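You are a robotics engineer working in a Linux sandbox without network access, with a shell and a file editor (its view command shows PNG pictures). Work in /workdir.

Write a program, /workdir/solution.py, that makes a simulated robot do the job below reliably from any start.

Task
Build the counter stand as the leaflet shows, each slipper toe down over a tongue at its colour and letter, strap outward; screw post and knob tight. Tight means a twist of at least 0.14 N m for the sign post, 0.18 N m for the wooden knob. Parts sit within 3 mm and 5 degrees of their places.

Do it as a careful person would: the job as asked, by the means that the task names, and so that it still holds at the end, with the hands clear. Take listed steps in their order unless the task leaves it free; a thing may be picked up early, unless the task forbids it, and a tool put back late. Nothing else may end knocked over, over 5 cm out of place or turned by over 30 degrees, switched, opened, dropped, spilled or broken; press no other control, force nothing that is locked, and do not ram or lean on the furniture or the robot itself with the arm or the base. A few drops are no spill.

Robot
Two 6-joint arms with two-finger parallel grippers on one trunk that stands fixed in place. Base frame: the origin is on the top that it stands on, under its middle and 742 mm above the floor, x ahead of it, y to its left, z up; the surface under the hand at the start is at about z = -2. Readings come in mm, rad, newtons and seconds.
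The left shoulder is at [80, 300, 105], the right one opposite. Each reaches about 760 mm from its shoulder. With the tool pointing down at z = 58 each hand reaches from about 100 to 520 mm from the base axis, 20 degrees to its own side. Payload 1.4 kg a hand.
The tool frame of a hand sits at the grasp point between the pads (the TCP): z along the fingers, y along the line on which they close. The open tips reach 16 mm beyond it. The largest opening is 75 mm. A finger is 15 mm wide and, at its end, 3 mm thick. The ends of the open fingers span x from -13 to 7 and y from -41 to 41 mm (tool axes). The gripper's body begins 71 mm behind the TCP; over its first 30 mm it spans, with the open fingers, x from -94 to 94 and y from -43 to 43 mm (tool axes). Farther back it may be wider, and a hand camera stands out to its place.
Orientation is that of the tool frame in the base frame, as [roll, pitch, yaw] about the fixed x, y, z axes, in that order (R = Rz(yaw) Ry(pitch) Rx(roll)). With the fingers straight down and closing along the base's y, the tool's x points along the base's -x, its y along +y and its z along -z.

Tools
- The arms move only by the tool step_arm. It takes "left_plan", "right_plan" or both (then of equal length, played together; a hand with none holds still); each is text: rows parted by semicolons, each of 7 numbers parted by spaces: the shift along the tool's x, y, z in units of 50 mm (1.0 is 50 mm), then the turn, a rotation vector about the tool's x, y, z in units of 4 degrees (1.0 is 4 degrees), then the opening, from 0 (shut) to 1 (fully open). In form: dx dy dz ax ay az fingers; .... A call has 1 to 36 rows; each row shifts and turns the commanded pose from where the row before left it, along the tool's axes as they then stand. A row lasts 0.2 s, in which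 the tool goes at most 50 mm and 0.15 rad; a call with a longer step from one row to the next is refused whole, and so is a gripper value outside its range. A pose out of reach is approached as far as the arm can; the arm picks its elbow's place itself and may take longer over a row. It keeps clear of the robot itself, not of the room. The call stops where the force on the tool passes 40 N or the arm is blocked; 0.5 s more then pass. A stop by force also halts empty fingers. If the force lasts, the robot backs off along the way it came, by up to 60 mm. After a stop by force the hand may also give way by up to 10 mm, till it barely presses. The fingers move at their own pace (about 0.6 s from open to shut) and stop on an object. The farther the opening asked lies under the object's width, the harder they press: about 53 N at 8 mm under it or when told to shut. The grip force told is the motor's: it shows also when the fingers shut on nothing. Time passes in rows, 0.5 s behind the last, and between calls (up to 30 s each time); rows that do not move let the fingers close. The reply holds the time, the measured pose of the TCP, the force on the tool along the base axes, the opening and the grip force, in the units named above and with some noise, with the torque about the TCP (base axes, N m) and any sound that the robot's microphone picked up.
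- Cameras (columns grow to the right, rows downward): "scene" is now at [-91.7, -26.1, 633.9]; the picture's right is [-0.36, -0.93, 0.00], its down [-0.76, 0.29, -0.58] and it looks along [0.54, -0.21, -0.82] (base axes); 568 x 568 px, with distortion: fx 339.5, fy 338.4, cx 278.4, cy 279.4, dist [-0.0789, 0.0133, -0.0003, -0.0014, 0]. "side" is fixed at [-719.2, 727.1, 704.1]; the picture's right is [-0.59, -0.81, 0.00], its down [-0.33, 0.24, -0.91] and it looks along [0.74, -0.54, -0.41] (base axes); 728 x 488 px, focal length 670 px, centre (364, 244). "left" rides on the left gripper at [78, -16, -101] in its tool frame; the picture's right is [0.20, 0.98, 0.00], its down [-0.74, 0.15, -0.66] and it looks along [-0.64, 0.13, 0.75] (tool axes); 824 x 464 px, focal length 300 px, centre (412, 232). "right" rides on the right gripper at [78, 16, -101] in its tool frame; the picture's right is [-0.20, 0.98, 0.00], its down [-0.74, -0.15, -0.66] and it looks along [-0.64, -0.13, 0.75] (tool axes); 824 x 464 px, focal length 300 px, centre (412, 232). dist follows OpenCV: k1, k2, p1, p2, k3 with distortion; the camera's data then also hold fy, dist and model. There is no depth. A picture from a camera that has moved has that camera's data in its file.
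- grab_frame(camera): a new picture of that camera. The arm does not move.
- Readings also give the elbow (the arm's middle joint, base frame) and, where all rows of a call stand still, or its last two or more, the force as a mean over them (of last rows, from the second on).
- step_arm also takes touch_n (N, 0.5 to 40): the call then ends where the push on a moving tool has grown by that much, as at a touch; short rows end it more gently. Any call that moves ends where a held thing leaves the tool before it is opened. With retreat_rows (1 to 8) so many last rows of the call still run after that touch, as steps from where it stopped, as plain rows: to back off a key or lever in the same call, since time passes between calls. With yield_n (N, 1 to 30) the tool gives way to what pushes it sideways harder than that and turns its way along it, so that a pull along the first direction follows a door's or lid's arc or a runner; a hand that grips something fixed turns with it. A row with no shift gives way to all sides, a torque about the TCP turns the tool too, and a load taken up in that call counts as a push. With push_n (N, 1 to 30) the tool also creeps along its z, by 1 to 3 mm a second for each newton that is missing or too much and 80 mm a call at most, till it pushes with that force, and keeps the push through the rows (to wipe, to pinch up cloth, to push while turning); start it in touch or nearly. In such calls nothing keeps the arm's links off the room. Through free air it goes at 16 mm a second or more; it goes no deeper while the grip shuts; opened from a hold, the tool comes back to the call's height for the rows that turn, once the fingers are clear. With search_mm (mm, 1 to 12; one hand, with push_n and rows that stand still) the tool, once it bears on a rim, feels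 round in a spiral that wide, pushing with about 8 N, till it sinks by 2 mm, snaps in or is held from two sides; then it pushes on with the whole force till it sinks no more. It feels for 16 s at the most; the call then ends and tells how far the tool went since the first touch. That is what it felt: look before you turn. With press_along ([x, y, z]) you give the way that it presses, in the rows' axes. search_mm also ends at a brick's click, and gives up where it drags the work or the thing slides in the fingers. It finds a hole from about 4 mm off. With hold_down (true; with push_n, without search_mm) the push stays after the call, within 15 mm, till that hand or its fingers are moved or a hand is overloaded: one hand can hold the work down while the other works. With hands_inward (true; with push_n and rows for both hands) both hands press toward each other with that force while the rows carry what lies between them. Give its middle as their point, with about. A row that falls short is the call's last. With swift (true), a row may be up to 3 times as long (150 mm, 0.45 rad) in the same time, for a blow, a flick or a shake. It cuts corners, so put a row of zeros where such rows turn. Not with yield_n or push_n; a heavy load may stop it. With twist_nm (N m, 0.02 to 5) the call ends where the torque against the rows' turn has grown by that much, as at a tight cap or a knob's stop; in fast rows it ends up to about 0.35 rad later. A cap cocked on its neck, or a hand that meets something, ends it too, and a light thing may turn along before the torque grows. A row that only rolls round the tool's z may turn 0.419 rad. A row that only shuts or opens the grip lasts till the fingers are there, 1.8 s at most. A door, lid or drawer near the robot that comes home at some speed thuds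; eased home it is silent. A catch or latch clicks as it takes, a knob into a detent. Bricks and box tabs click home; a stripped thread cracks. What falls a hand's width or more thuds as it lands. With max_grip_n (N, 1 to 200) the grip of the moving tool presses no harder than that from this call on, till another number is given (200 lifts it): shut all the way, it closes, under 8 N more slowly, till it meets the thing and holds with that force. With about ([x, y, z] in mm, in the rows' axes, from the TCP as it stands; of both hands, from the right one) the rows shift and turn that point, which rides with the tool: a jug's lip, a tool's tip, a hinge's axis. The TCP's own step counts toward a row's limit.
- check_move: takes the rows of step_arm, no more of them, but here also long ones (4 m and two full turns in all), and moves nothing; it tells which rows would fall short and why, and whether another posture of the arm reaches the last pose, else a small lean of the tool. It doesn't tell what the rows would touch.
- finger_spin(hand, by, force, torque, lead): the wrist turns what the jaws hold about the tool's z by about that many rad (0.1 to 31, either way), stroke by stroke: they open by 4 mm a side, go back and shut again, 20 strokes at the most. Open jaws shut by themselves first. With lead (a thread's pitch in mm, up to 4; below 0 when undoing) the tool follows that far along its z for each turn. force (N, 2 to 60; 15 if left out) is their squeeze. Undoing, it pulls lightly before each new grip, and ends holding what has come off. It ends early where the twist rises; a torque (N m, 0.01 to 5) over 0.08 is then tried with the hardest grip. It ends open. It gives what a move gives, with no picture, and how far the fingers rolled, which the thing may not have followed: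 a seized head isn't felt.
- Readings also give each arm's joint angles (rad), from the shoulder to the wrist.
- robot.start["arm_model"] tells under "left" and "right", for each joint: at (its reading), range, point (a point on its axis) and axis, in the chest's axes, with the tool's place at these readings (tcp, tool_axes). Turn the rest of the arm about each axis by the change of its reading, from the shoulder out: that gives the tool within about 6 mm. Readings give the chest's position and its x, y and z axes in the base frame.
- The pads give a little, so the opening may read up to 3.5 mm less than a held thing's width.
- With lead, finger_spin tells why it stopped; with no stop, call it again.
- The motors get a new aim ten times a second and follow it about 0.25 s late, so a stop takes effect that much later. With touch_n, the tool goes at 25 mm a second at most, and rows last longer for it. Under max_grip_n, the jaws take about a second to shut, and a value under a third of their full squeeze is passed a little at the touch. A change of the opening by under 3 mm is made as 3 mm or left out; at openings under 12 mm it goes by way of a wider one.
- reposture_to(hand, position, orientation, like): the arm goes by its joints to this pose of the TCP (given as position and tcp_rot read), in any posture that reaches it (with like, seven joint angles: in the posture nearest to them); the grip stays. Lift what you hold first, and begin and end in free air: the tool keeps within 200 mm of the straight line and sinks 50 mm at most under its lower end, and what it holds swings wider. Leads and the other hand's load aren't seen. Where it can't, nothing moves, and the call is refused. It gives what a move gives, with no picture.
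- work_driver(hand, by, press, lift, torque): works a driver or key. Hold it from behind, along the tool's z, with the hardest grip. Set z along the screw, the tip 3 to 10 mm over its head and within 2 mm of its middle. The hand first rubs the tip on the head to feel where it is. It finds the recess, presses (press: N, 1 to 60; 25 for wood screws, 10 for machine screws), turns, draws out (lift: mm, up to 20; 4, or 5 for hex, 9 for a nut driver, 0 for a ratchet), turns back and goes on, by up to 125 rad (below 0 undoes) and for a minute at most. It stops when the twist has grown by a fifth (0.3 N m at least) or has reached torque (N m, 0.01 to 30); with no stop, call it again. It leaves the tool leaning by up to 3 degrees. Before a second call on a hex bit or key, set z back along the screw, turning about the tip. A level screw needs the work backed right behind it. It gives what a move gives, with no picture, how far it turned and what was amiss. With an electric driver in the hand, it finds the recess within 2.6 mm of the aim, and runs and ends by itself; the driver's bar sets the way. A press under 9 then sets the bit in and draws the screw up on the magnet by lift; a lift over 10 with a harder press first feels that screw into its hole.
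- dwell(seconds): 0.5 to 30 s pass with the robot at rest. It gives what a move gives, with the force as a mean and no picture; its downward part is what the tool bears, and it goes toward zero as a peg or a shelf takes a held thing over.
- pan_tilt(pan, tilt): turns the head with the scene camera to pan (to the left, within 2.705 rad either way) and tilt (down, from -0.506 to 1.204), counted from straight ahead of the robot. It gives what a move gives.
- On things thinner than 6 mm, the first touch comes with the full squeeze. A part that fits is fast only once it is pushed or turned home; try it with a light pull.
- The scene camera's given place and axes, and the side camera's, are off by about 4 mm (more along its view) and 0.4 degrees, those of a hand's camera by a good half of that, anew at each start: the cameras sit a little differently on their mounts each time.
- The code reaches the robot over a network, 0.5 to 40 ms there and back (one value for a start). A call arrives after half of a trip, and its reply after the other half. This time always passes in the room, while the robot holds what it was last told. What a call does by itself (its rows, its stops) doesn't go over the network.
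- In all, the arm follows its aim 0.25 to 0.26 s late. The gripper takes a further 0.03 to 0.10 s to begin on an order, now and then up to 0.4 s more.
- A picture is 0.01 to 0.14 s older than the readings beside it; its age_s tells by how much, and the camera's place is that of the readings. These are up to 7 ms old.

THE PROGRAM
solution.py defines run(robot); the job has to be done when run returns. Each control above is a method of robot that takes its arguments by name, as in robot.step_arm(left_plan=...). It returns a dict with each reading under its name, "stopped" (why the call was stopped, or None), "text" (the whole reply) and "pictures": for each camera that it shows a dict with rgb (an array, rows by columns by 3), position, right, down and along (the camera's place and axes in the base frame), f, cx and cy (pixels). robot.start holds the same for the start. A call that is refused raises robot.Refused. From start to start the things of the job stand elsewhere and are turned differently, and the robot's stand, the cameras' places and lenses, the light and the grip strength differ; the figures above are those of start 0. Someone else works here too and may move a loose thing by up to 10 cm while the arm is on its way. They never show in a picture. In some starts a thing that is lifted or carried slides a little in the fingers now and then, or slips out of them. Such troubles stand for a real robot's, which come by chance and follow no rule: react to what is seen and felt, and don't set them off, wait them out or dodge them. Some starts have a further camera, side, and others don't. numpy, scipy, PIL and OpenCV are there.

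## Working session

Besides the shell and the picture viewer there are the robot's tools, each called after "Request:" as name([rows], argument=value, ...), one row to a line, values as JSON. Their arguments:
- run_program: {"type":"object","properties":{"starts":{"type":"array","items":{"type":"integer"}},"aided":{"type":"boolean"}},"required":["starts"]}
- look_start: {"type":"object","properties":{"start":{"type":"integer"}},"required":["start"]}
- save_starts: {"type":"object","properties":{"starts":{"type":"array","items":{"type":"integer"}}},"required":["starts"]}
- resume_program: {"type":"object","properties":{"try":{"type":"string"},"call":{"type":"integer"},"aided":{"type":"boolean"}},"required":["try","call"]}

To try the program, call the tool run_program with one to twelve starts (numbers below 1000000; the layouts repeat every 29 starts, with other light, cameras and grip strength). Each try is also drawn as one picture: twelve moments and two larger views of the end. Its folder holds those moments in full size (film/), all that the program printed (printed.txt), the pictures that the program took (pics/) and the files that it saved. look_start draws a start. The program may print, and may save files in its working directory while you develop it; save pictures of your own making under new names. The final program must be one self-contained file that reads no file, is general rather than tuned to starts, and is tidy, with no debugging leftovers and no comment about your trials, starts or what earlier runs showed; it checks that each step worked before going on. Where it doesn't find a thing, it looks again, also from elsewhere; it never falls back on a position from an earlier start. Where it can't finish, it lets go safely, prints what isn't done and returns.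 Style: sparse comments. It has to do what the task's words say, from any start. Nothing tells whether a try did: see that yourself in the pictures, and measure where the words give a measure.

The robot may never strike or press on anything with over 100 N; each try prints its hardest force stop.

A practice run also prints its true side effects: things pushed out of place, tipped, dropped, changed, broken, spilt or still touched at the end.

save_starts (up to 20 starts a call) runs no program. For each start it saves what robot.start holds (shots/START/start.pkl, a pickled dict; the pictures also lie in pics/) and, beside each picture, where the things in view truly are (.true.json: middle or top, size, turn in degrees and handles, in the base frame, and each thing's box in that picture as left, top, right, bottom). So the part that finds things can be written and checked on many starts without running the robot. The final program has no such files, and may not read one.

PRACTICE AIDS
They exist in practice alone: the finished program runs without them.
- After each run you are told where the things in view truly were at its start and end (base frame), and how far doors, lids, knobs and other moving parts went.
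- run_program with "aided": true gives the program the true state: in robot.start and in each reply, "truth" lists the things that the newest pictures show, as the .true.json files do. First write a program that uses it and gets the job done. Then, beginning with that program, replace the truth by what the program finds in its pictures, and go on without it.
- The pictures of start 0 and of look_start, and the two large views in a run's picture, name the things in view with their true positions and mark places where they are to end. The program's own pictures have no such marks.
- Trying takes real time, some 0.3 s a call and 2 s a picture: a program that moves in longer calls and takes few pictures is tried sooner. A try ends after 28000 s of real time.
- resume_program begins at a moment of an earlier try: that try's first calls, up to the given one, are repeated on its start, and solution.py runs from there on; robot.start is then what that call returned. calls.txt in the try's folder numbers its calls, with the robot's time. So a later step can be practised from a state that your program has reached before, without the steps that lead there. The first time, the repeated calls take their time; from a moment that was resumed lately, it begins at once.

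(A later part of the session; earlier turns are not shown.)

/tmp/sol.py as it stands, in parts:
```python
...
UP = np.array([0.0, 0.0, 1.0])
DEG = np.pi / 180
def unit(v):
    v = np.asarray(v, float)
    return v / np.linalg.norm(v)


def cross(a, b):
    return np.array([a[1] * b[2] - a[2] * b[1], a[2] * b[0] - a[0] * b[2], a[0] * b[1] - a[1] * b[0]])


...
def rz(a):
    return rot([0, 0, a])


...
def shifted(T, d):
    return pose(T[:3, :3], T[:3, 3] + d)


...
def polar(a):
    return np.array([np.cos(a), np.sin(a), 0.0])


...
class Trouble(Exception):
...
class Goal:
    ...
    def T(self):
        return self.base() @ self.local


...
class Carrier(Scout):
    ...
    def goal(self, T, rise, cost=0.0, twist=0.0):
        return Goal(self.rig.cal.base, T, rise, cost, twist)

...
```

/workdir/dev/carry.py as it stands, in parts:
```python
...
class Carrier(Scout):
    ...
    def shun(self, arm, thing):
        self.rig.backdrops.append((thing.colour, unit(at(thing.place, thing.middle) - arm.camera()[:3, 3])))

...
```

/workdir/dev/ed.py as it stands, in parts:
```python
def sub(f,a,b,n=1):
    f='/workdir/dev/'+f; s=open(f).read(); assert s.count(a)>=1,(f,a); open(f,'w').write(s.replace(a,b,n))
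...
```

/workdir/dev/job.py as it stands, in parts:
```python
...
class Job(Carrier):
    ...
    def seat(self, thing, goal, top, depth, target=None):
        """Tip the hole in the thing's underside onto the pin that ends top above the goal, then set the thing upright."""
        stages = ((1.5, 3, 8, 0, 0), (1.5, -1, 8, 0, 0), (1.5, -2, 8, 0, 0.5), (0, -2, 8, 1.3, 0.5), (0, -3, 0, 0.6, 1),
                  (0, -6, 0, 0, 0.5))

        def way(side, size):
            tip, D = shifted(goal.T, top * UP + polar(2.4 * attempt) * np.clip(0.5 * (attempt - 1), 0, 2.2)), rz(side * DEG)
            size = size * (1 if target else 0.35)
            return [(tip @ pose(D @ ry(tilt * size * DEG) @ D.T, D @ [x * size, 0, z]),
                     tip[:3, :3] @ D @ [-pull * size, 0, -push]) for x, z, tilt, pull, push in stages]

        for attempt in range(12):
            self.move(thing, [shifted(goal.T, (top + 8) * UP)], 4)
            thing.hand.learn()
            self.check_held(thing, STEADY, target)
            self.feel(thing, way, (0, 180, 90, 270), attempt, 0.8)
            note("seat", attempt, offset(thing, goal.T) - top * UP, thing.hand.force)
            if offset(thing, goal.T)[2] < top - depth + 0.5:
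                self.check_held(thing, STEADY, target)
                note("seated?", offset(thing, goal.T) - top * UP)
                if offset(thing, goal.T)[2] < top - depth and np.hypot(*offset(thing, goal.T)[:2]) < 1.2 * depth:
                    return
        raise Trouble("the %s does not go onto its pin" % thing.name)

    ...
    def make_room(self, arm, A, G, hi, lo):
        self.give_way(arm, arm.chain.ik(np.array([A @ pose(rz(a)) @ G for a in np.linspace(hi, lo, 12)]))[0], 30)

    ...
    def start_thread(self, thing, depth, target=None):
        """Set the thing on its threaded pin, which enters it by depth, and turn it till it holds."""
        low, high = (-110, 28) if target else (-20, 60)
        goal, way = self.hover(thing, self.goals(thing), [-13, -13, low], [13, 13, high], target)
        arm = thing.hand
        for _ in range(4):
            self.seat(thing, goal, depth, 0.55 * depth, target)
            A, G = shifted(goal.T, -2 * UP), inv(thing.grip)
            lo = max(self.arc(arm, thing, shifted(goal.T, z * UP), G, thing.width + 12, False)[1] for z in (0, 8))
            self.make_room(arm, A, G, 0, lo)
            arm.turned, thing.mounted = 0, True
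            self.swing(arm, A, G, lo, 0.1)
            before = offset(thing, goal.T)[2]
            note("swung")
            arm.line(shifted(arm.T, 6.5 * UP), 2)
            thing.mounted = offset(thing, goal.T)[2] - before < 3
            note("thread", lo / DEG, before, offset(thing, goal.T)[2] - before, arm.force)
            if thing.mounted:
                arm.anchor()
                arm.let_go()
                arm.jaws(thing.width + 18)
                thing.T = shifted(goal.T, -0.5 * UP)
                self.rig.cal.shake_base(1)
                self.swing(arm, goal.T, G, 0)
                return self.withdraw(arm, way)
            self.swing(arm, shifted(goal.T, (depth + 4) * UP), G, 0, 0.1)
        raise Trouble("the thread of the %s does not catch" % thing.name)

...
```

```bash
cd /workdir/dev; cat arm.py
```

```text
# The arms: self-calibration on the base's labels, motion with the joints' friction allowed for, and looking.

class Trouble(Exception):
    pass


class Blocked(Trouble):
    pass


def note(*what):  # DEV
    pass  # DEV


def gravity_torque(chain, q):
    Rs, ps = chain.frames(q)
    roots = [chain.foot] + ps[:5]
    masses = [(1, 1.47, [0, 0, -132]), (2, 0.98, [-125, 0, -6]), (3, 0.47, [-20, 0, 55]), (4, 0.4, [35, 0, 0]),
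              (5, 0.7, [-86, 0, 41])]
    torque = np.zeros(np.shape(q))
    for k, mass, where in masses:
        p = ps[k] + Rs[k] @ np.array(where, float)
        for j in range(1, k + 1):
            d, a = p - roots[j], Rs[j][..., AXIS[j]]
            torque[..., j] += mass * 9.81e-3 * (d[..., 0] * a[..., 1] - d[..., 1] * a[..., 0])
    return torque


class Calibration:
    """Kalman filter over each arm's joint offsets, passing errors, camera mount, sag and stance, the base's pose, and
    the errors in the poses of the part in the hand and of one part at rest."""

    ARM = np.r_[0.015, 0.015, 0.02, 0.05, 0.04, 0.04, 8e-4, 1e-3, 1e-3, 1.2e-3, 1.5e-3, 1.5e-3, [0.1] * 3,
                1.6, 1.6, 3, [0.003] * 3, 0, 4e-4, 8e-4, 1.5e-3, 0, 0, 2, 2, 1.5, 0.007, 0.016, 0]
    OFFSET, PASSING, SHIFT, MOUNT, SAG, STANCE = map(slice, (0, 6, 12, 15, 21, 27), (6, 12, 15, 21, 27, 33))
    BASE, HELD, RESTING = slice(66, 70), slice(70, 76), slice(76, 82)

    def __init__(self):
        self.x, self.spread = np.zeros(82), np.r_[self.ARM, self.ARM, np.zeros(16)]
        self.P = np.diag(self.spread ** 2)

    def part(self, arm, which, x=None):
        return (self.x if x is None else x)[arm.slot:][which]

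    def base(self, x=None):
        x = (self.x if x is None else x)[self.BASE]
        return pose(rz(x[3]), x[:3])

    def reset(self, slot, cover, value=0):
        self.P[slot], self.P[:, slot] = 0, 0
        self.x[slot], self.P[slot, slot] = value, cover

    def set_base(self, T, spread):
        self.reset(self.BASE, np.diag(np.square(spread)), [*T[:3, 3], heading(T[:3, 0])])

    def moved(self, arm, amount):
        i, keep = arm.slot + np.r_[self.PASSING, self.SHIFT], np.exp(-amount / 0.5 - np.repeat([0.1, 0], [6, 3]))
        self.x[i] *= keep
        self.P[i] *= keep[:, None]
        self.P[:, i] *= keep
        self.P[i, i] += (1 - keep ** 2) * self.spread[i] ** 2

    def shake_base(self, far):
        self.P[self.BASE, self.BASE] += np.diag([far, far, 0, far / 130]) ** 2

    def distrust(self, arm):
        i = arm.slot + np.r_[self.SHIFT]
        self.spread[i] = 2.0
        self.P[i, i] += 25

    def slopes(self, predict, x):
        guess = inv(predict(x))
        return np.array([untwist(guess @ predict(x + d)) for d in np.eye(len(x)) * 1e-5]).T / 1e-5

    def doubt(self, predict):
        J = self.slopes(predict, self.x)
        return J @ self.P @ J.T

    def update(self, predict, seen, fit, floor=0.0, gate=np.inf):
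        noise = np.linalg.inv(fit.info + np.diag([1e-3] * 3 + [3.0] * 3))
        x, further, noise = self.x, noise @ fit.pull, noise + floor
        for _ in range(2):
            J = self.slopes(predict, x)
            miss = untwist(inv(predict(x)) @ seen) + further + J @ (x - self.x)
            S = np.linalg.inv(J @ self.P @ J.T + noise)
            K = self.P @ J.T @ S
            x = self.x + K @ miss
        self.surprise = miss @ S @ miss  # DEV
        if miss @ S @ miss > gate:
            return False
        A = np.eye(len(x)) - K @ J
        self.x, self.P = x, A @ self.P @ A.T + K @ noise @ K.T
        return True


class Drive:
    """Learns how far each joint stays off its aim: friction, which grows with the load, and a bias."""

    def __init__(self):
        self.x = np.array([[3.6, 4, 0.5, 7, 7.5, 6.8], [0, 1.05, 1.65, 2, 4, 0], [0] * 6, [0] * 6]).T * 1e-3
        spread = np.array([[1, 1.5, 1, 2, 1.5, 1.5], [0, 0.2, 0.3, 1, 2, 0], [0, 0.5, 0.9, 2, 2, 0], [1, 1.5, 1.5, 2, 1, 1]])
        self.P = np.array([np.diag(np.square(s * 1e-3)) for s in spread.T])

    def lag(self, load):
        return self.x[:, 0] + self.x[:, 1] * np.abs(load)

    def bias(self, load):
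        return self.x[:, 2] * load + self.x[:, 3]

    def learn(self, way, load, off):
        for j in np.flatnonzero(way):
            h, P = np.array([-way[j], -way[j] * abs(load[j]), load[j], 1]), self.P[j]
            P[3, 3] += 0.0004 ** 2
            gain = P @ h / (h @ P @ h + 0.003 ** 2)
            self.x[j] += gain * np.clip(off[j] - h @ self.x[j], -0.01, 0.01)
            P -= np.outer(gain, h @ P)


class Arm:
    SAG = np.array([0, 0.6, 0.5, 5.7, 3.0, 0]) * 1e-3
    PLAY = np.array([2.5, 0.6, 0.4, 0.4, 0.8, 0.6]) * 1e-3
    STIFFNESS = np.array([80, 80, 80, 10, 10, 10]) * 1e3

    def __init__(self, rig, name):
        self.rig, self.name, self.chain, self.motors = rig, name, Chain(name), Chain(name)
        self.slot, self.drive = 0 if name == "left" else len(Calibration.ARM), Drive()
        self.slack, self.held, self.cast, self.opening, self.barred = np.zeros(6), None, None, 75.0, []
        self.read(rig.robot.start)
        self.aim, self.last = self.reading.copy(), self.reading.copy()
        self.blank = View(rig.robot.start["pictures"][name])
        self.told_mount = inv(self.motors.fk(self.reading)) @ self.blank.told
        self.set_limits()

    def read(self, reply):
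        T = pose(Rot.from_euler("xyz", reply[self.name + "_tcp_rot"]).as_matrix(), reply[self.name + "_position"])
        s = self.motors.side
        q = (np.delete(reply[self.name + "_joint angles"], 2) - [0, 0, 0, 0, np.pi / 2, 0]) * [s, 1, 1, 1, -s, s]
        F, w = self.motors.fk(q), np.array([0.01, 0.01, 0.01, 1.5, 1.5, 1.5])
        J, miss = self.motors.jac(q) * w[:, None], np.r_[T[:3, 3] - F[:3, 3], rotvec(T[:3, :3] @ F[:3, :3].T)] * w
        self.reading = q + np.linalg.solve(J.T @ J + np.eye(6), J.T @ miss)
        self.load = gravity_torque(self.motors, self.reading)
        self.gap, self.squeeze = reply[self.name + "_finger_gap"], reply[self.name + "_finger_force"]
        self.force, self.torque = (np.array(reply[self.name + k]) for k in ("_contact_force", "_torque"))  # DEV

    def set_limits(self):
        offset = self.rig.cal.part(self, Calibration.OFFSET)
        self.chain.lo = self.motors.lo + np.maximum(offset, -0.02) + [0.02, 0.02, 0.2, 0.02, 0.02, 0.02]
        self.chain.hi = self.motors.hi + np.minimum(offset, 0.02) - 0.02

    def error(self, q, x=None, load=None):
        cal = self.rig.cal
        offset, passing, sag = (cal.part(self, which, x) for which in (cal.OFFSET, cal.PASSING, cal.SAG))
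        load = gravity_torque(self.motors, q) if load is None else load
        return offset + passing + (self.SAG + sag) * load + np.tanh(load / 0.05) * [0, 0, 0, 0, 0.0015, 0]

    def mount(self, x=None):
        return self.told_mount @ twist(self.rig.cal.part(self, Calibration.MOUNT, x))

    def stance(self, x=None):
        cal = self.rig.cal
        return shifted(twist(cal.part(self, cal.STANCE, x)), self.chain.foot + cal.part(self, cal.SHIFT, x))

    @property
    def q(self):
        return self.reading + self.slack + self.error(self.reading, None, self.load)

    def tool(self, x=None):
        T = self.motors.fk(self.reading + self.slack + self.error(self.reading, x, self.load))
        return self.stance(x) @ shifted(T, -self.chain.foot)

    T = property(tool)

    def camera(self, x=None):
        return self.tool(x) @ self.mount(x)

    @property
    def other(self):
        return self.rig.arms[self.name == "left"]

    def body(self):
        hand = hand_balls(max(self.gap, self.opening))
        return np.vstack([hand, self.held.balls(self.held.grip)]) if self.held else hand

    def balls(self, q=None):
        P, r = arm_balls(self.chain, self.q if q is None else q, self.body())
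        return P.reshape(-1, 3), np.resize(wary(r), P.size // 3)

    def space(self, hand=None, ignore=(), alone=False):
        solids = [s for name, group in self.rig.solids().items() if name not in ignore for s in group]
        solids.append(drum(pose(p=self.other.chain.foot), 60, -20, 170))
        return Space(self.chain, self.body() if hand is None else hand, solids, None if alone else self.other.balls(),
                     self.rig.floor, self.barred)

    def rows(self, aims):
        Ts = self.motors.fk(np.vstack([self.aim, aims]))
        rows = [np.r_[untwist(inv(a) @ b) / [50, 50, 50, 4 * DEG, 4 * DEG, 4 * DEG], self.opening / 75]
                for a, b in zip(Ts, Ts[1:])]
        return {self.name + "_plan": ";".join(" ".join("%.6f" % v for v in row) for row in rows)}

    def allowed(self, qs):
        """Ask the robot about these postures; one that it finds too near its body is shunned from then on."""
        qs = qs[::-1][::len(qs) // 36 + 1][::-1]
        rows = self.rows(np.clip(self.aims_for(qs), self.motors.lo, self.motors.hi))
        short = re.search(r"row (\d+): ([^;]*); short by", self.rig.robot.check_move(**rows)["text"])
        if short and "body" in short[2]:
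            self.barred.append(qs[int(short[1]) - 1])
        return not short

    def send(self, aims, rest=1, **options):
        """Play motor aims as rows; tells why the arm stopped, if it did."""
        aims = np.clip(np.reshape(aims, (-1, 6)), self.motors.lo, self.motors.hi)
        steps = [self.aim]
        for aim in aims:
            steps += self.split(steps[-1], aim)
        steps = steps[1:] + steps[-1:] * rest
        for i in range(0, len(steps), 36):
            part = np.array(steps[i:i + 36])
            reply = self.rig.call("step_arm", **self.rows(part), **options)
            stop = reply["stopped"] or ("out of reach" if "out of reach" in reply["text"] else None)
            self.aim = part[-1]
            if "commanded pose is now the measured" in reply["text"]:
                self.aim = self.reading.copy()
            elif stop:
                self.anchor()
            self.track(part[:0] if stop else part)
            if stop:
                note(self.name, stop)
                if self.held and "left the tool" in stop:
                    self.lose()
                return stop
        return None

    def let_go(self):
        thing, self.held = self.held, None
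        thing.T, thing.hand = thing.place, None
        thing.squash(np.eye(4), 1)
        return thing

    def lose(self):
        thing = self.let_go()
        thing.lost = True
        raise Trouble("the %s slipped out of the fingers" % thing.name)

    def split(self, a, b):
        far, turn = apart(*self.motors.fk(np.array([a, b])))
        return [b] if far < 49 and turn < 0.147 else self.split(a, (a + b) / 2) + self.split((a + b) / 2, b)

    def anchor(self):
        """Command the pose where the arm stands, since rows count from the commanded pose."""
        self.aim = np.clip(self.reading, self.motors.lo, self.motors.hi)
        T = self.motors.fk(self.aim)
        with suppress(self.rig.robot.Refused):
            self.rig.call("reposture_to", hand=self.name, position=T[:3, 3].tolist(),
                          orientation=Rot.from_matrix(T[:3, :3]).as_euler("xyz").tolist(),
                          like=list(self.rig.reply[self.name + "_joint angles"]))

    def yields(self, q, force, point):
        """How far the joints give under a force at a point of the tool."""
        return self.motors.jac(q).T @ np.r_[force, cross(self.motors.fk(q)[:3, :3] @ point, force)] / self.STIFFNESS

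    def droop(self, q):
        return self.yields(q, -self.held.weight * UP, at(self.held.grip, self.held.middle)) if self.held else np.zeros(6)

    def track(self, aims):
        amount, lag, bias = 0, 1.4 * self.drive.lag(self.load), self.drive.bias(self.load) + self.droop(self.reading)
        self.way = np.zeros(6)
        for aim in [*aims, None]:
            now = self.reading
            if aim is not None:
                aim = aim + bias
                now = np.clip(self.last, aim - lag, aim + lag)
                self.way = np.sign(aim - now) * (np.abs(aim - now) > 0.9 * lag)
            self.slack = np.clip(self.slack - (now - self.last), -self.PLAY, self.PLAY)
            amount += np.linalg.norm(now - self.last)
            self.last = now
        self.rig.cal.moved(self, amount)
        self.chain.stance = self.stance()

    def learn(self):
        """After a free move; a great miss means that the robot cut the rows short."""
        off, lag = self.reading - self.aim - self.droop(self.reading), 1.5 * self.drive.lag(self.load) + 0.003
        excess = off - np.clip(off, self.drive.bias(self.load) - lag, self.drive.bias(self.load) + lag)
        far, turn = apart(*self.motors.fk(np.array([self.reading, self.reading - excess])))
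        if far > 4 or turn > 0.02:
            note("DESYNC", self.name, off * 1000, far, turn)
            self.anchor()
        elif np.abs(excess).max() < 0.008:
            self.drive.learn(self.way, self.load, off)

    def aims_for(self, qs):
        """Motor aims that lead each joint by its friction, so that the links pass through qs."""
        qs = np.array(qs)
        before, loads = np.vstack([self.q, qs[:-1]]), gravity_torque(self.motors, qs)
        lags, biases = self.drive.lag(loads), self.drive.bias(loads) + [self.droop(q) for q in qs]
        lead, slack, aims = np.clip((self.aim + biases[0] - self.reading) / lags[0], -1, 1), self.slack, []
        for q, step, lag in zip(qs - self.error(qs, None, loads) - biases, qs - before, lags):
            share = np.clip(np.abs(step) / 0.0015, 0, 1)
            lead = lead + share * (np.sign(step) - lead)
            slack = slack + share * (-np.sign(step) * self.PLAY - slack)
            aims.append(q - slack + lead * lag)
        return np.array(aims)

    def follow(self, way, onward=()):
        qs, pace = [], 34 if self.held else 44
        for a, b in zip(way, way[1:]):
            Ts = self.chain.fk(np.linspace(a, b, 7))
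            length = 6 * max(max(d, t * 320) for d, t in map(apart, Ts, Ts[1:]))
            qs += [a + (b - a) * s for s in eased(max(length, travel(a, b) / 2), pace)]
        if not self.allowed(qs + list(onward)):
            return False
        if self.send(self.aims_for(qs)):
            raise Trouble("the %s arm was stopped on its way" % self.name)
        self.learn()
        return True

    def goto(self, q, onward=()):
        space = self.space()
        for margin, rounds in ((24, 100), (14, 200), (7, 400)):
            way = space.path(self.q, q, margin, rounds)
            if way and self.follow(way, onward):
                return
        raise Blocked("no clear way for the %s arm" % self.name)

    def through(self, Ts, forces=(), point=(0, 0, 0), trim=0, **options):
        """Pass through the poses, bearing with the forces at a point of the tool."""
        qs, room = self.chain.ik(np.array(Ts))
        if room.min() < -0.03:
            raise Trouble("out of the %s arm's reach" % self.name)
        aims = self.aims_for(qs) + trim
        for aim, q, force in zip(aims, qs, forces):
            aim += self.yields(q, force, point)
        if "twist_nm" in options:
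            # The twist is felt about the first row's axis, so that row carries no lead for friction.
            aims[0] = self.aim + (qs[1] - qs[0]) * 0.012 / apart(Ts[0], Ts[1])[1]
        return self.send(aims, **options)

    def line(self, T, pace=15.0):
        return self.trace([T], pace)

    def trace(self, Ts, pace, forces=None, point=(0, 0, 0), trim=0):
        Ts, forces = [self.T, *Ts], np.vstack([0 * UP, np.zeros((len(Ts), 3)) if forces is None else forces])
        ramps = np.linalg.norm(np.diff(forces, axis=0) * [4, 4, 1], axis=1)
        marks = np.cumsum([0] + [max(far, turn * 200, ramp, 1e-3) for (far, turn), ramp in zip(map(apart, Ts, Ts[1:]), ramps)])
        where = np.interp(eased(marks[-1], pace) * marks[-1], marks, np.arange(len(Ts))) - 1e-9
        forces = np.array([np.interp(where, np.arange(len(Ts)), f) for f in forces.T]).T
        return self.through([blend(Ts[int(s)], Ts[int(s) + 1], s % 1) for s in where], forces, point, trim)

    def settle(self, T, within, point, tries):
        """Come down to T again and again, allowing for the miss of the time before; gives that allowance."""
        goal, start = self.chain.ik(np.array([T, shifted(T, 4 * UP)]))[0]
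        way, load = np.where(goal > start, 1, -1), gravity_torque(self.motors, goal)
        lag = self.drive.lag(load)
        lead = plain = way * (lag + self.PLAY) - self.error(goal) - self.drive.bias(load) - self.droop(goal)
        for k in range(tries):
            wound = start + lead - way * (2.8 * lag + 2 * self.PLAY)
            first = start + lead - way * 0.5 * lag
            self.send([wound, wound, *(first + (goal + lead - first) * s for s in (0, 0.4, 0.7, 0.9, 1))])
            miss = at(self.T, point) - at(T, point)
            note("   settle", way, (goal - self.q) * 1000, (self.aim - self.reading) * 1000, miss)
            if np.linalg.norm(miss * [1, 1, 0.5]) < within:
                break
            lead = lead + (goal - self.q) * (1 if k == 0 else 0.6)
        return lead - plain

    def jaws(self, gap, rest=2, **options):
        self.opening = float(np.clip(gap, 0, 75))
        return self.send([], rest, **options)

    def grip(self, force, rows=3):
        """Soft things give as the fingers meet them, which may end the call early."""
        return self.jaws(0, rows, max_grip_n=force) and self.jaws(0, rows, max_grip_n=force)

    def look(self):
        pic = self.rig.robot.grab_frame(camera=self.name)["pictures"][self.name]
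        view = View(pic, self.cast)
        for hull in hand_hulls(self.chain.side, self.gap):
            view.hide(at(inv(self.mount()), hull))
        view.T, view.arm = self.camera(), self
        view.balls = arm_balls(self.other.chain, self.other.q, hand_balls(self.other.gap))
        self.rig.record(view, pic, self)  # DEV
        return view

    def fit_mount(self):
        view = self.look()
        view.hidden[:], view.T = False, np.eye(4)
        fit = Fit(finger_outline(self.chain.side, self.gap), view, inv(self.mount()), variance([3, 3, 3, 0.3, 0.3, 0.3]), 16)
        note(self.name, "mount", fit.share, fit.x)
        return fit.share > 0.6 and self.rig.cal.update(lambda x: inv(self.mount(x)), fit.T, fit)

    def viewpoints(self, points, near, far, low=40, high=90, toward=None, count=6000):
        """Postures from which all the points show in the hand's picture."""
        rng, middle = self.rig.rng, np.mean(points, 0)
        turn = rng.uniform(-np.pi, np.pi, count) if toward is None else toward[0] + toward[1] * rng.uniform(-1, 1, count)
        R = spin(2, turn) @ spin(1, (90 + rng.uniform(low, high, count)) * DEG) @ spin(2, rng.uniform(-np.pi, np.pi, count))
        C = np.tile(np.eye(4), (count, 1, 1))
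        C[:, :3, 3] = middle - R[:, :, 2] * rng.uniform(near, far, (count, 1))
        C[:, :3, :3] = R @ spin(1, rng.uniform(-0.5, 0.5, count)) @ spin(0, rng.uniform(-0.5, -0.1, count))
        q, room = self.chain.ik(C @ inv(self.mount()))
        q, C = q[room > 0.05], C[room > 0.05]
        ok = self.frames(points, C)
        return q[ok], C[ok]

    def frames(self, points, C=None):
        C = self.camera() if C is None else C
        self.blank.hidden[:] = False
        for hull in hand_hulls(self.chain.side, self.gap):
            self.blank.hide(at(inv(self.mount()), hull), 8)
        P = (points - C[..., None, :3, 3]) @ C[..., :3, :3]
        return (self.blank.shows(self.blank.pixels(P), 12) & (P[..., 2] > 50)).all(-1)

    def take_best(self, q, cost, margin):
        space, order = self.space(), np.argsort(cost)[:2000]
        for i in range(0, len(order), 40):
            some = q[order[i:i + 40]]
            for goal in some[space.clearance(some) > margin][:1]:
                way = space.path(self.q, goal, min(margin, 22), 80)
                if way and self.follow(way):
                    return True
        return False

    def fold(self):
        lifted, folded = self.q, self.parked()
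        lifted[1], folded[0] = -0.1, lifted[0]
        self.follow([self.q, lifted, folded, self.parked()])

    def park(self, postures=()):
        """Fold up and outward, leaning farther out where the other arm would come near in these postures."""
        q, space = self.parked() + np.outer([0, 0.4, 0.75], [0, 1, -1, 0, 0, 0]), self.space()
        space.other = self.other.balls(np.vstack([self.other.q, np.reshape(postures, (-1, 6))]))
        q = q[np.argmax(space.clearance(q, 30))]
        if travel(self.q, q) > 30:
            self.goto(q)

    def parked(self):
        return np.array([-self.chain.side * 1.2, -0.5, 1.5, 1.2, 0, 0])


def eased(length, pace, ramp=2):
    """Shares of a way, in steps of at most pace, with a gentle start and end."""
    for n in range(1, 400):
        k = np.arange(n)
        speed = np.minimum(np.minimum((k + 1) / ramp, ((n - k) / 4) ** 1.4), 1)
        if speed.sum() * pace >= length:
            break
    return np.cumsum(speed) / speed.sum()


class Rig:
    def __init__(self, robot):
        self.robot, self.cal, self.rng = robot, Calibration(), np.random.default_rng(1)
        self.arms = [Arm(self, "left"), Arm(self, "right")]
        self.reply, self.free_slots, self.resting, self.head = robot.start, list(range(6)), None, np.eye(4)
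        self.table, self.backdrops = None, []
        self.cal.set_base(pose(p=[2000, 0, BASE_H]), [1] * 4)
        tongues = [Tongue("tongue %d" % (k + 1)) for k in range(6)]
        slippers = [Slipper("%s slipper %d" % (colour, k % 2 + 1), colour) for k, (colour, _) in enumerate(PLACES)]
        self.things = {t.name: t for t in [Rack(tongues), *tongues, *slippers, Sign(), Post(), Knob(), Leaflet()]}
        self.fixed = {"mast": [drum(pose(), 62, -20, 130), drum(pose(p=[-45, 0, 0]), 65, 130, 800)],
                      "plates": [box(pose(p=[61, y, 0]), [43, 80, 18]) for y in (-265, 265)],
                      "feet": [box(pose(p=[65, y, 0]), [33, 100, 55]) for y in (-300, 300)]}

    @property
    def floor(self):
        return self.cal.base()[2, 3] - BASE_H

    def record(self, *a):  # DEV
        pass  # DEV

    def call(self, name, **arguments):
        self.reply = getattr(self.robot, name)(**arguments)
        for arm in self.arms:
            arm.read(self.reply)
        return self.reply

    def solids(self):
        out = dict(self.fixed, base=[drum(self.cal.base(), BASE_R, -BASE_H, 0)])
        out.update({name: t.solids(t.T) for name, t in self.things.items() if t.T is not None and not t.hand})
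        return out

    def visible(self, eye, P, balls, names, colour=None):
        """Which points are neither behind something else nor in front of something of the same colour."""
        D = P - eye
        ok = np.ones(len(P), bool)
        groups = [(t.name, t.colour, t.solids(t.place)) for t in self.things.values() if t.T is not None and not t.lost]
        for owner, shade, solids in groups + [("base", None, [drum(self.cal.base(), BASE_R, -BASE_H, 0)])]:
            alike = colour is not None and (shade == colour or {shade, colour} == {"wood", "orange"})
            for solid in solids * (owner not in names):
                ok &= ray_entry(solid, eye, D, 1.0 if shade else -1.0) > (9 if alike else 1)
        C, r = balls[0] - eye, balls[1] + 1
        t = np.clip(D @ C.T / (D * D).sum(1)[:, None], 0, 1)
        return ok & ((C * C).sum(1) - 2 * t * (D @ C.T) + t * t * (D * D).sum(1)[:, None] > r * r).all(1)

    def screened(self, outline, T, view, names, colour):
        def seen(eye):
            groups = outline(eye)
            ok = self.visible(view.T[:3, 3], at(T, np.vstack([g[1] for g in groups])), view.balls, names, colour)
            parts = np.split(ok, np.cumsum([len(g[1]) for g in groups]))
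            return [(g[0], *(a[k] for a in g[1:])) for g, k in zip(groups, parts) if k.any()]
        return seen

    def fit(self, thing, view, guess, prior, reach=6):
        names = [t.name for t in (thing, *thing.seats)]
        return Fit(self.screened(thing.outline, guess, view, names, thing.colour), view, guess, prior, reach)

    def loosen(self, thing, spread, pivot=np.eye(4)):
        """Take the thing's pose as unsure: about the TCP if it is held, else about pivot."""
        if thing.hand:
            self.cal.reset(self.cal.HELD, variance(spread, inv(thing.grip)))
        else:
            self.cal.reset(self.cal.RESTING, variance(spread, pivot))
            self.resting = thing

    def update(self, view, place, fit, floor=0.0, gate=60):
        cal, before = self.cal, inv(self.cal.base())
        ok = cal.update(lambda x: inv(view.arm.camera(x)) @ place(x), inv(view.T) @ fit.T, fit, floor, gate)
        for arm in self.arms:
            arm.chain.stance = arm.stance()
            if arm.held:
                arm.held.grip = arm.held.grip @ twist(cal.x[cal.HELD])
        for thing in self.things.values():
            if thing.mounted:
                thing.T = cal.base() @ before @ thing.T
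        if self.resting:
            self.resting.T = self.resting.T @ twist(cal.x[cal.RESTING])
        cal.x[cal.HELD] = cal.x[cal.RESTING] = 0
        return ok

    def sight(self, thing, view, share=0.5):
        """Correct the poses of a loosened thing and of the arms by a picture from a hand that has not moved since."""
        cal, arm = self.cal, view.arm

        def place(x):
            if thing.hand:
                return thing.hand.tool(x) @ thing.grip @ twist(x[cal.HELD])
            return (cal.base(x) @ inv(cal.base()) @ thing.T if thing.mounted else thing.T) @ twist(x[cal.RESTING])

        view.T = arm.camera()
        prior = cal.doubt(lambda x: inv(arm.camera(x)) @ place(x)) + thing.vagueness
        floor = thing.vagueness + (variance([1, 0, 1, 0, 3, 0], inv(thing.grip)) if thing.soft and arm is thing.hand else 0)
        trials = [view.project(at(thing.place @ twist(d), thing.cloud[:, :3]))
                  for d in (0 * prior[0], *np.linalg.cholesky(prior).T)]
        reach = 2 + 2 * np.sqrt(np.square(trials[1:] - trials[0]).sum((0, 2)))[view.shows(trials[0])].max(initial=2)
        fit = self.fit(thing, view, thing.place, 2 * prior, min(reach, 16))
        fit.ok = fit.met > 12 and fit.share > share and self.update(view, place, fit, floor)
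        note("  sight", thing.name, arm.name, fit.ok, fit.shown, fit.share, round(reach), fit.x * [1, 1, 1, 57, 57, 57, 1], cal.surprise)
        return fit

    def sight_base(self, view, rough=False):
        guess, view.T = self.cal.base(), view.arm.camera()
        if rough:
            if self.free_slots:
                planes, turns = [shifted(guess, z * UP) for z in range(-30, 31, 15)], np.array([-5, 0, 5]) * DEG
                guess = max((seek_base(view, T, 110, turns) for T in planes), key=lambda found: found[0])[1]
            outline = self.screened(base_outline([]), self.cal.base(), view, ["base"], None)
            fits = [Fit(outline, view, guess, variance([20, 20, 20, 5, 5, 5]), reach) for reach in (12, 24)]
            guess = max(fits, key=lambda fit: fit.met).T
        prior = variance([5, 5, 5, 1, 1, 1] if rough else [2, 2, 2, 0.3, 0.3, 0.3])
        fit = Fit(self.screened(base_outline(self.free_slots), self.cal.base(), view, ["base"], None), view, guess, prior, 4)
        floor = variance([0.08] * 3 + [0.03] * 3)
        ok = fit.met > 25 and fit.share > 0.6 and self.update(view, self.cal.base, fit, floor, 45)
        if not ok and fit.shown > 60 and not rough:
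            return self.sight_base(view, True)
        for far in (1, 30):
            if not ok and fit.met > 60 and fit.share > (0.68 if far == 1 else 0.8):
                self.cal.distrust(view.arm)
                self.cal.shake_base(far)
                ok = self.update(view, self.cal.base, fit, floor, 45)
        note("  base", view.arm.name, ok, round(fit.met), fit.share, fit.x * [1, 1, 1, 57, 57, 57, 1], getattr(self.cal, "surprise", 0))
        return ok

    def observe(self, arms, *things):
        """Look through the hands' cameras; tells for each thing whether it showed about where it was expected."""
        views = [arm.look() for arm in arms]
        for view in views:
            self.sight_base(view)
        return [any([self.sight(thing, view).ok for view in views]) for thing in things]

    def calibrate(self, arm, count=6):
        points, used = at(self.cal.base(), ring(70, 0, 6)[0]), []
        for _ in range(count + 4):
            q, C = arm.viewpoints(points, 190, 420, 25, 90, count=20000)
            away = C[:, :3, 3] - self.cal.base()[:3, 3]
            cost = np.linalg.norm(away, axis=1) + 0.5 * np.hypot(away[:, 0], away[:, 1]) + 0.1 * travel(q, arm.q)
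            if used:
                cost -= 130 * np.min([np.linalg.norm((q - u) * [1, 1.5, 1.5, 1, 1, 0.7], axis=1) for u in used], 0)
            if arm.take_best(q, cost, 45 if len(used) < 2 else 30) and self.sight_base(arm.look(), True):
                used.append(arm.q)
            if len(used) == count:
                break
        arm.set_limits()
        if len(used) < 3:
            raise Trouble("the %s hand's camera does not find the base" % arm.name)
```

```bash
cd /workdir/dev; cat > e.py <<'EOF'
from ed import *
sub('job.py','''            tip, D = shifted(goal.T, top * UP + polar(2.4 * attempt) * np.clip(0.5 * (attempt - 1), 0, 2.2)), rz(side * DEG)
            size = size * (1 if target else 0.35)
''','''            aside = 0.75 * np.sqrt(max(attempt - 1, 0)) * polar(2.4 * attempt)
            if not target:
                # The foot of a long part is least sure along the way that it can swing between the pads.
                along = unit(cross(thing.hand.T[:3, 1], UP))
                aside, size = aside + 1.4 * (aside @ along) * along, 0.35 * size
            tip, D = shifted(goal.T, top * UP + aside), rz(side * DEG)
''')
sub('job.py','''        raise Trouble("the %s does not go onto its pin" % thing.name)''','''        self.shun(thing.hand.other, thing)
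        raise Trouble("the %s does not go onto its pin" % thing.name)''')
sub('job.py','''(-110, 28) if target else (-20, 60)''','''(-110, 28) if target else (-10, 110)''')
sub('job.py','''            self.make_room(arm, A, G, 0, lo)
''','''            lo = min(lo, -24 * DEG)
            self.make_room(arm, A, G, 0, lo)
''')
EOF
python3 e.py; python3 final.py /tmp/sol.py; cat fall.sh; cat f2.py; cat plan.py
```

```text
unused local squash {'G', 'share'}
unused local gripped {'G'}
unused local through {'aim'}
unused attrs set()
unused consts {'TCP', 'INTER_LINEAR', 'INTER_NEAREST', 'BORDER_REPLICATE', 'COLOR_RGB2HSV', 'MORPH_TOPHAT'}
2851 lines; longest 130 ; over 130: 0
export OMP_NUM_THREADS=1 OPENBLAS_NUM_THREADS=1; (timeout 550 python3 f2.py 0 1 2 3 4 5 6 7 8 9 10 11 41 13 14 > /tmp/fa.txt 2>&1 &  timeout 550 python3 f2.py 15 16 17 18 19 20 21 22 23 24 25 26 27 28 > /tmp/fb.txt 2>&1; wait); cat /tmp/fa.txt /tmp/fb.txt | sed 's/\] 6 [^|]*|/]/'
from lib import *
from lay import truth
import sys
class R0:
    Refused=Exception
def setup(s):
    r=R0(); r.start=pickle.load(open(f'/workdir/shots/{s}/start.pkl','rb')); rig=Rig(r); tr=truth(s); th=rig.things
    b=tget(tr,'base')[0]; rig.cal.set_base(shifted(tpose(b),[0,0,8]),[1]*4)
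    def P(t): return shifted(tpose(t),[0,0,-t['size'][2]/2])
    job=Job(rig)
    for k,(c,f) in enumerate(PLACES):
        o=th['%s slipper %d'%(c,k%2+1)]; o.wear(f); job.slippers[k]=o
        for t in tget(tr,c+(' left' if f=='L' else ' right')): o.T=P(t)
    for n,key in (('post','post'),('sign','stand sign'),('knob','knob')):
        for t in tget(tr,key): job.put(th[n],P(t))
    ts=tget(tr,'tongue'); job.put(th['rack'],pose(rz(ts[0]['yaw']*DEG),np.mean([t['centre'] for t in ts],0)-66*UP))
    v=View(r.start['pictures']['scene']); val,T=seek_leaflet(v,rig.floor,rig.rng)
    if val>.18: th['leaflet'].T=T
    rig.table=ConvexHull(np.vstack([at(t.T, t.points) for t in job.loose() if t.T is not None] + [at(rig.cal.base(), ring(BASE_R, 0, 12)[0]), corners([20, -345, 0], [100, 345, 0])])[:,:2]).equations
    for a in rig.arms: a.reading=a.parked(); a.chain.lo=a.chain.lo+.03; a.chain.hi=a.chain.hi-.03
    return rig,job,len(ts),val
def route(job,o,goals):
    if o.T is None: o.T=goals[0].T; return '?'
    rig=job.rig; total,ways=job.pick_costs(o,goals); k,g=np.unravel_index(total.argmin(),total.shape)
    def end(s,goal=goals[0]):
        if o.hand: o.hand.held=None
        o.hand=None; o.T=goal.T; return s
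    if np.isinf(total[k,g]):
        pk=min(price(a,o,o.T@o.grasps,o.widths,o.lift)[0].min() for a in rig.arms); pl=np.min(job.values(o,goals,0))
        return end('NO(%.1f,%.1f)'%(pk,pl))
    if total[k,g]>MAKESHIFT: return end('SHIFT%d'%total[k,g]+('' if np.min(job.values(o,goals,0))<20 else 'NOPLACE'))
    arm=rig.arms[k]; s=''
    for _ in range(4):
        o.hand,arm.held,o.grip,o.width=arm,o,inv(o.grasps[g]),o.widths[g]; s+=arm.name[0]+('' if o.costs[g]<.35 and o.width!=18.4 else '[%d]'%o.width); arm.gap=o.width
        cost,_=job.place_costs(arm,o,inv(o.grip)[None],np.array([o.width]),goals); limit=cost.min()
        if limit>=6:
            total=job.sharing(o,inv(o.grip),o.width)+job.values(o,goals,1)[rig.arms.index(arm.other)]; best=(limit+1,None,None)
            for h in np.argsort(total)[:40]:
                if total[h]+1.5<best[0]: best=min([best]+[(total[h]+c,h,q) for c,q in job.meetings(o,o.grasps[h])],key=lambda b:b[0])
            if best[1] is not None: arm.held=None; arm=arm.other; g=best[1]; continue
        goal=goals[int(cost.argmin())]
        return end(s+('%.0f'%limit if np.isfinite(limit) else 'STUCK')+('^%d'%(114-goal.rise) if isinstance(o,Slipper) and goal.rise<114 else '')+('t' if isinstance(o,Sign) and goal.cost else ''),goals[0] if not isinstance(o,Tongue) else goal)
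    return end(s+'LOOP')
if __name__=='__main__':
  for s in map(int,sys.argv[1:]):
    rig,job,nt,val=setup(s); th=rig.things; out=[]; rack=th['rack']; t0=time.time()
    for k in sorted(range(6),key=lambda k:-job.stand(k,82)[0,3]):
        goals=[job.goal(job.stand(k,SLOT_R,-17,turn),38) for turn in (90,-90)]
        o=min(rack.seats,key=lambda t:job.pick_costs(t,goals)[0].min()); out.append(route(job,o,goals)); rack.fill({t:T for t,T in rack.seats.items() if t is not o}); o.T=shifted(o.T,-5*UP)
    out.append('|'); upright=pose(axes([1,0,0],-UP))
    for k in sorted(range(6), key=lambda k: ((k // 2 + 1) % 3, -job.stand(k, SLOT_R)[0, 3])):
        out.append(route(job,job.slippers[k],[job.goal(job.stand(k,62,82+e)@upright,114-e,c) for e,c in ((0,0),(15,1.5),(30,3),(45,4.5),(57,5.7))])); job.slippers[k].mounted=True; job.slippers[k].T=job.poised(k,-2,1.6)
    out.append('|')
    def screw(o,home,height):
        w=job.wrench(o,job.stand(z=home+1),height); return '%d'%((w[2]-w[3])/DEG)
    for n,a in (('post',(0,174)),('sign',0),('knob',(240,21))):
        p=job.prospect(th[n],th[n].T,[th[n].costs]*2) if th[n].T is not None else 0
        out.append(('!%d'%p)*int(p>20)+route(job,th[n],job.goals(th[n]))+('/'+screw(th[n],*a) if a else ''))
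    print(s,rig.cal.base()[:2,3].round(),nt,'%.2f'%val,' '.join(out),'%ds'%(time.time()-t0),flush=True)
# Collision model and path search. The arm is a set of balls; things are boxes and upright drums.

def balls(a, b, r, n, r2=None):
    return np.column_stack([np.linspace(a, b, n), np.linspace(r, r if r2 is None else r2, n)])


def box(T, half):
    return T, np.array(half, float), False


def drum(T, radius, z0, z1):
    return T @ pose(p=[0, 0, (z0 + z1) / 2]), np.array([radius, radius, (z1 - z0) / 2]), True


def solid_distance(solid, P):
    T, half, round_ = solid
    d = np.abs((P - T[:3, 3]) @ T[:3, :3])
    if round_:
        d = np.stack([np.hypot(d[..., 0], d[..., 1]) - half[0], d[..., 2] - half[2]], -1)
    else:
        d = d - half
    out = np.maximum(d, 0)
    return np.sqrt((out * out).sum(-1)) + np.minimum(d.max(-1), 0)


def ball_gaps(P, r, Q, s):
    return np.sqrt(np.maximum((P * P).sum(-1)[..., None] - 2 * P @ Q.T + (Q * Q).sum(-1), 0)) - r[:, None] - s


def ray_entry(solid, eye, D, grow):
    """Share of each ray eye + t D at which it enters the solid, or infinity."""
    T, half, round_ = solid
    o, d, half = (eye - T[:3, 3]) @ T[:3, :3], D @ T[:3, :3] + 1e-9, half + grow
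    ends = np.sort([(-half - o) / d, (half - o) / d], 0)
    first, last = ends[0].max(1), ends[1].min(1)
    if round_:
        a, b = (d[:, :2] ** 2).sum(1), d[:, :2] @ o[:2]
        root = np.sqrt(np.maximum(b * b - a * (o[:2] @ o[:2] - half[0] ** 2), 0))
        first, last = np.maximum(first, (-b - root) / a), np.minimum(last, (root - b) / a)
    return np.where((first < last) & (last > 0), first, np.inf)


ARM_BALLS = {
    1: balls([0, 0, -220], [0, 0, 0], 45, 6, 55),
    2: np.vstack([balls([-200, 0, 0], [-170, 0, 0], 50, 2), balls([-130, 0, 0], [0, 0, 0], 38, 5, 42)]),
    3: np.array([[-35, 0, 35, 34], [0, 0, 65, 42], [0, 0, 0, 38]], float),
}


PALM_BALLS = np.vstack([balls([-44, 0, -140], [-44, 0, -108], 36, 2), balls([-24, -30, -84], [-24, 30, -84], 20, 3),
                        balls([-72, -28, -83], [-72, 28, -83], 21, 3), balls([0, 0, -112], [55, 0, -104], 12, 4, 20),
                        [[82, -12, -105, 24], [82, 12, -105, 24]]])
FINGER_BALLS = np.vstack([balls([4, 1.5, 12], [2, 3, -10], 4.5, 4, 6), balls([-7, 1.5, 10], [-21, 3, -11], 4.5, 4, 6),
                          balls([-1, 5, -22], [-5, 10, -58], 9, 3, 15), balls([-25, 5, -22], [-58, 10, -66], 9, 4, 17),
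                          [[-25, 10, -52, 14], [-84, 11, -68, 14]]])


def hand_balls(gap, trim=0.0):
    finger = FINGER_BALLS + [0, gap / 2, 0, 0]
    finger[:-1, 3] -= trim
    return np.vstack([PALM_BALLS, finger, finger * [1, -1, 1, 1]])


def arm_balls(chain, q, hand):
    Rs, ps = chain.frames(q)
    parts = [(Rs[j], ps[j], b) for j, b in ARM_BALLS.items()] + [(Rs[5] @ TOOL0, ps[5], hand)]
    P = np.concatenate([b[:, :3] @ np.swapaxes(R, -1, -2) + p[..., None, :] for R, p, b in parts], -2)
    return P, np.concatenate([b[:, 3] for _, _, b in parts])


def wary(r):
    """The radii of an arm's balls toward the other arm, from whose wrist the robot keeps well away."""
    return r + 20 * (np.arange(len(r)) == 14)


class Space:
    """What one arm, with what it holds, has to keep clear of."""
    rng = np.random.default_rng(0)

    def __init__(self, chain, hand, solids, other, floor, barred):
        self.chain, self.hand, self.solids, self.other, self.floor, self.barred = chain, hand, solids, other, floor, barred
        self.column = drum(pose(p=chain.foot), 70, -20, 150)
        self.middles = np.array([s[0][:3, 3] for s in solids])
        self.sizes = np.array([[np.linalg.norm(s[1])] for s in solids])

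    def gaps(self, q, cap=60.0):
        """For each posture, each ball's distance to the nearest thing, followed by its height over the table."""
        P, r = arm_balls(self.chain, np.atleast_2d(q), self.hand)
        d = np.full(P.shape[:2], float(cap))
        flat, radii, best = P.reshape(-1, 3), np.tile(r, len(P)), d.reshape(-1)
        lo, hi = (flat - radii[:, None]).min(0) - cap, (flat + radii[:, None]).max(0) + cap
        for k in np.flatnonzero(((self.middles + self.sizes > lo) & (self.middles - self.sizes < hi)).all(1)):
            off = flat - self.middles[k]
            near = np.flatnonzero(np.einsum("ij,ij->i", off, off) < (self.sizes[k] + radii + cap) ** 2)
            if len(near):
                best[near] = np.minimum(best[near], solid_distance(self.solids[k], flat[near]) - radii[near])
        n = len(self.hand)
        own = (np.linalg.norm(P[:, -n:, None] - P[:, None, :5], axis=-1) - r[:5]).min(2)
        d[:, -n:] = np.minimum(d[:, -n:], np.minimum(own, solid_distance(self.column, P[:, -n:])) - r[-n:])
        if self.other is not None:
            d = np.minimum(d, ball_gaps(P, wary(r), *self.other).min(2) - 6)
        for posture in self.barred:
            d[:, 0] = np.minimum(d[:, 0], travel(q, posture) ** 2 / 150)
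        return np.hstack([d, P[..., 2] - self.floor - r])

    def clearance(self, q, cap=60.0):
        return self.gaps(q, cap).min(1)

    def free(self, a, b, margin, ends):
        q = np.linspace(a, b, int(travel(a, b) / 9) + 2)
        need = np.repeat([margin, 2.5 * margin], len(ends[0][1]) // 2)
        for end, has in ends:
            need = np.minimum(need, has - 1 + 0.12 * travel(q, end)[:, None])
        return all((self.gaps(q[k::4], margin + 1) >= need[k::4]).all() for k in range(min(4, len(q))))

    def path(self, a, b, margin, rounds=500):
        ends = [(q, self.gaps(q)[0]) for q in (a, b)]
        if self.free(a, b, margin, ends):
            return [a, b]
        trees = [([a], [-1]), ([b], [-1])]
        lo = np.maximum(np.minimum(a, b) - [0.7, 0.9, 0.9, 1.0, 0.7, 0.7], self.chain.lo + 0.03)
        hi = np.minimum(np.maximum(a, b) + [0.7, 0.3, 0.7, 0.7, 0.7, 0.7], self.chain.hi - 0.03)

        def grow(tree, goal, steps):
            nodes, parents = tree
            k = int(np.argmin(travel(np.array(nodes), goal)))
            for _ in range(steps):
                far = travel(nodes[k], goal)
                q = nodes[k] + (goal - nodes[k]) * min(1, 90 / max(far, 1e-6))
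                if self.chain.ik(self.chain.fk(q))[1] < 0 or not self.free(nodes[k], q, margin, ends):
                    break
                nodes.append(q)
                parents.append(k)
                k = len(nodes) - 1
                if far <= 90:
                    return k, True
            return k, False

        def branch(tree, k):
            return [] if k < 0 else branch(tree, tree[1][k]) + [tree[0][k]]

        for i in range(rounds):
            one, two = trees[i % 2], trees[1 - i % 2]
            k, _ = grow(one, self.rng.uniform(lo, hi), 3)
            m, met = grow(two, one[0][k], 40)
            if met:
                way = branch(one, k) + branch(two, m)[::-1]
                return self.shorten(way[::-1] if i % 2 else way, margin, ends)
        return None

    def shorten(self, way, margin, ends):
        out, i = [way[0]], 0
        while i < len(way) - 1:
            i = next((j for j in range(len(way) - 1, i + 1, -1) if self.free(way[i], way[j], margin, ends)), i + 1)
            out.append(way[i])
        return out


def travel(a, b):
    return np.linalg.norm((a - b) * [480, 450, 380, 240, 180, 110], axis=-1)
```

```bash
cd /workdir/dev; sh fall.sh 2>&1 | cut -c1-200
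```

```text
0 [ 394. -194.] lr[64]l[18]0 r3 NO(inf,1.0) lr[18]2 rl[64]r4^15 l0 | r1/126 r[20]4t r[32]3/113 15s
1 [402. 194.] lr[18]0 r0 lr1 NO(inf,0.7) lr[18]1 l1 | l2/126 l1 l[32]2/119 13s
2 [ 406. -135.] l[64]r1 rl[18]1 rl4^30 lr[18]1 rl[18]0 l0 | rl[25]r1/126 r[20]l[20]1 r[32]3/119 23s
3 [ 366. -195.] lr1 rl1 lr[18]1 NO(inf,0.4) lr[18]1 r1 | r2/125 r2t r5/113 13s
4 [ 360. -126.] rl[64]r[18]1 l[64]r1 rl[64]r3 lr[18]1 rl[18]0 l1 | r2/126 r[20]3t r5/119 16s
5 [519. 129.] lr[18]0 rl[18]0 lr3 rl[18]0 l1 lr[64]l1 | l2/108 r[20]l[20]0 SHIFT20/119 20s
6 [376. 105.] l[64]r[18]1 lrl[18]1 rl4^15 lr[64]l[18]1 rl[18]0 lr[64]l[18]1 | r[25]l1/126 r[20]l[50]1 l[32]2/120 23s
7 [ 538. -187.] lr[18]1 r1 rl[64]r[18]1 lr[18]1 rl[18]1 l1 | r2/108 rl[50]1 SHIFT20/119 15s
8 [355. 122.] l[64]r1 r[64]l1 r[64]l3^15 lr[18]2 rl[18]1 l[64]2 | r[25]l1/132 l[20]3t l[32]3/120 13s
9 [400. 150.] l[64]r[18]0 r0 lr1 rl[18]0 l1 l4^15 | r[25]l1/119 l1 l[32]2/119 12s
10 [ 551. -207.] lr[18]0 r1 l[64]r1 r[64]l[18]1 r[64]l1 l[64]r1 | r2/102 rl[50]1 SHIFT20/114 12s
11 [ 362. -169.] lr2 rl[18]1 NO(inf,0.8) lr[18]2 rl[18]1 l1 | r2/126 r2t r[32]4/114 12s
41 [422. 163.] lr[18]0 l[64]r0 rl[64]r[18]1 lr[18]3^15 rl[18]1 lr[64]l[18]1 | l1/126 l2t l[32]2/120 17s
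13 [370. 180.] l[64]r[18]0 lr[18]1 r[64]l3^15 l[64]r1 rl[18]1 lr[64]l[18]2 | l2/126 !50NO(inf,0.9) l5/114 18s
14 [ 369. -143.] lr[18]0 r1 lr1 NO(inf,0.7) rl1 l1 | r1/132 !23r[20]l[20]1 r5/120 16s
15 [522. 144.] rl[18]0 l1 NO(inf,0.7) l1 lr[64]l4^30 lr[18]3^15 | l2/108 l[20]1 SHIFT20/119 18s
16 [ 390. -157.] r[64]2 l[64]r1 rl4^30 lr[18]1 rl[18]1 l1 | r1/132 r[20]3t r[32]3/119 12s
17 [360. 161.] lr[18]1 r[64]l1 r[64]l3^15 l[64]r1 rl[18]1 lr[64]l[18]1 | r[25]l2/126 l2t l5/114 16s
18 [375. 205.] lr[18]0 lr[18]1 r[64]l3^15 lr[64]l[18]1 rl[18]1 lr[64]l[18]1 | r[25]l2/126 l3t l[32]4/113 18s
19 [408. 137.] l[64]r1 rl1 NO(inf,0.7) lr[64]l[18]1 NO(inf,0.7) l[64]4^15 | r[25]l2/120 l2t SHIFT20/120 14s
20 [ 279. -208.] lr[18]1 rl[18]0 rl1 NO(inf,0.7) r[64]l1 l2 | r2/114 !50SHIFT25 SHIFT20/102 18s
21 [418. 173.] lr[18]0 r0 lr2 rl[18]0 l1 lr[18]2 | r[25]l2/125 lr[50]1 l5/119 16s
22 [303. 133.] l[64]r[18]1 r[64]l1 r[64]l2 lr[18]2 rl[18]0 l[64]4^15 | r[25]l2/120 !25SHIFT28 l5/120 17s
23 [368. 265.] rl0 lr2 lr2 rl[64]r[18]0 l[64]r[18]1 l1 | l2/120 l[20]r[20]0 l5/107 15s
24 [393. 236.] l[64]r[18]0 lr[18]1 r[64]l3^15 lr[18]4^30 rl[18]1 lr[64]l[18]1 | r[25]l2/126 l3t l5/113 15s
25 [374. 160.] l[64]r1 lr[18]2 r[64]l3^15 lr[18]2 rl[18]1 lr[64]lr[64]LOOP | l2/126 l[20]r[20]1 l5/119 21s
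26 [ 344. -181.] r[64]l1 l[64]r1 NO(inf,0.7) r[64]2 rl[64]r2 l1 | r2/126 r[20]3t r5/108 12s
27 [287. 230.] lr[18]1 r0 lr1 rl[18]1 lr[18]1 lr[18]2 | l2/113 l1 l[32]5/90 11s
28 [366. 133.] lr1 rl1 lr1 rl[64]r[18]0 lr[18]1 r0 | l1/126 l[20]r[20]0 SHIFT20/119 17s
```

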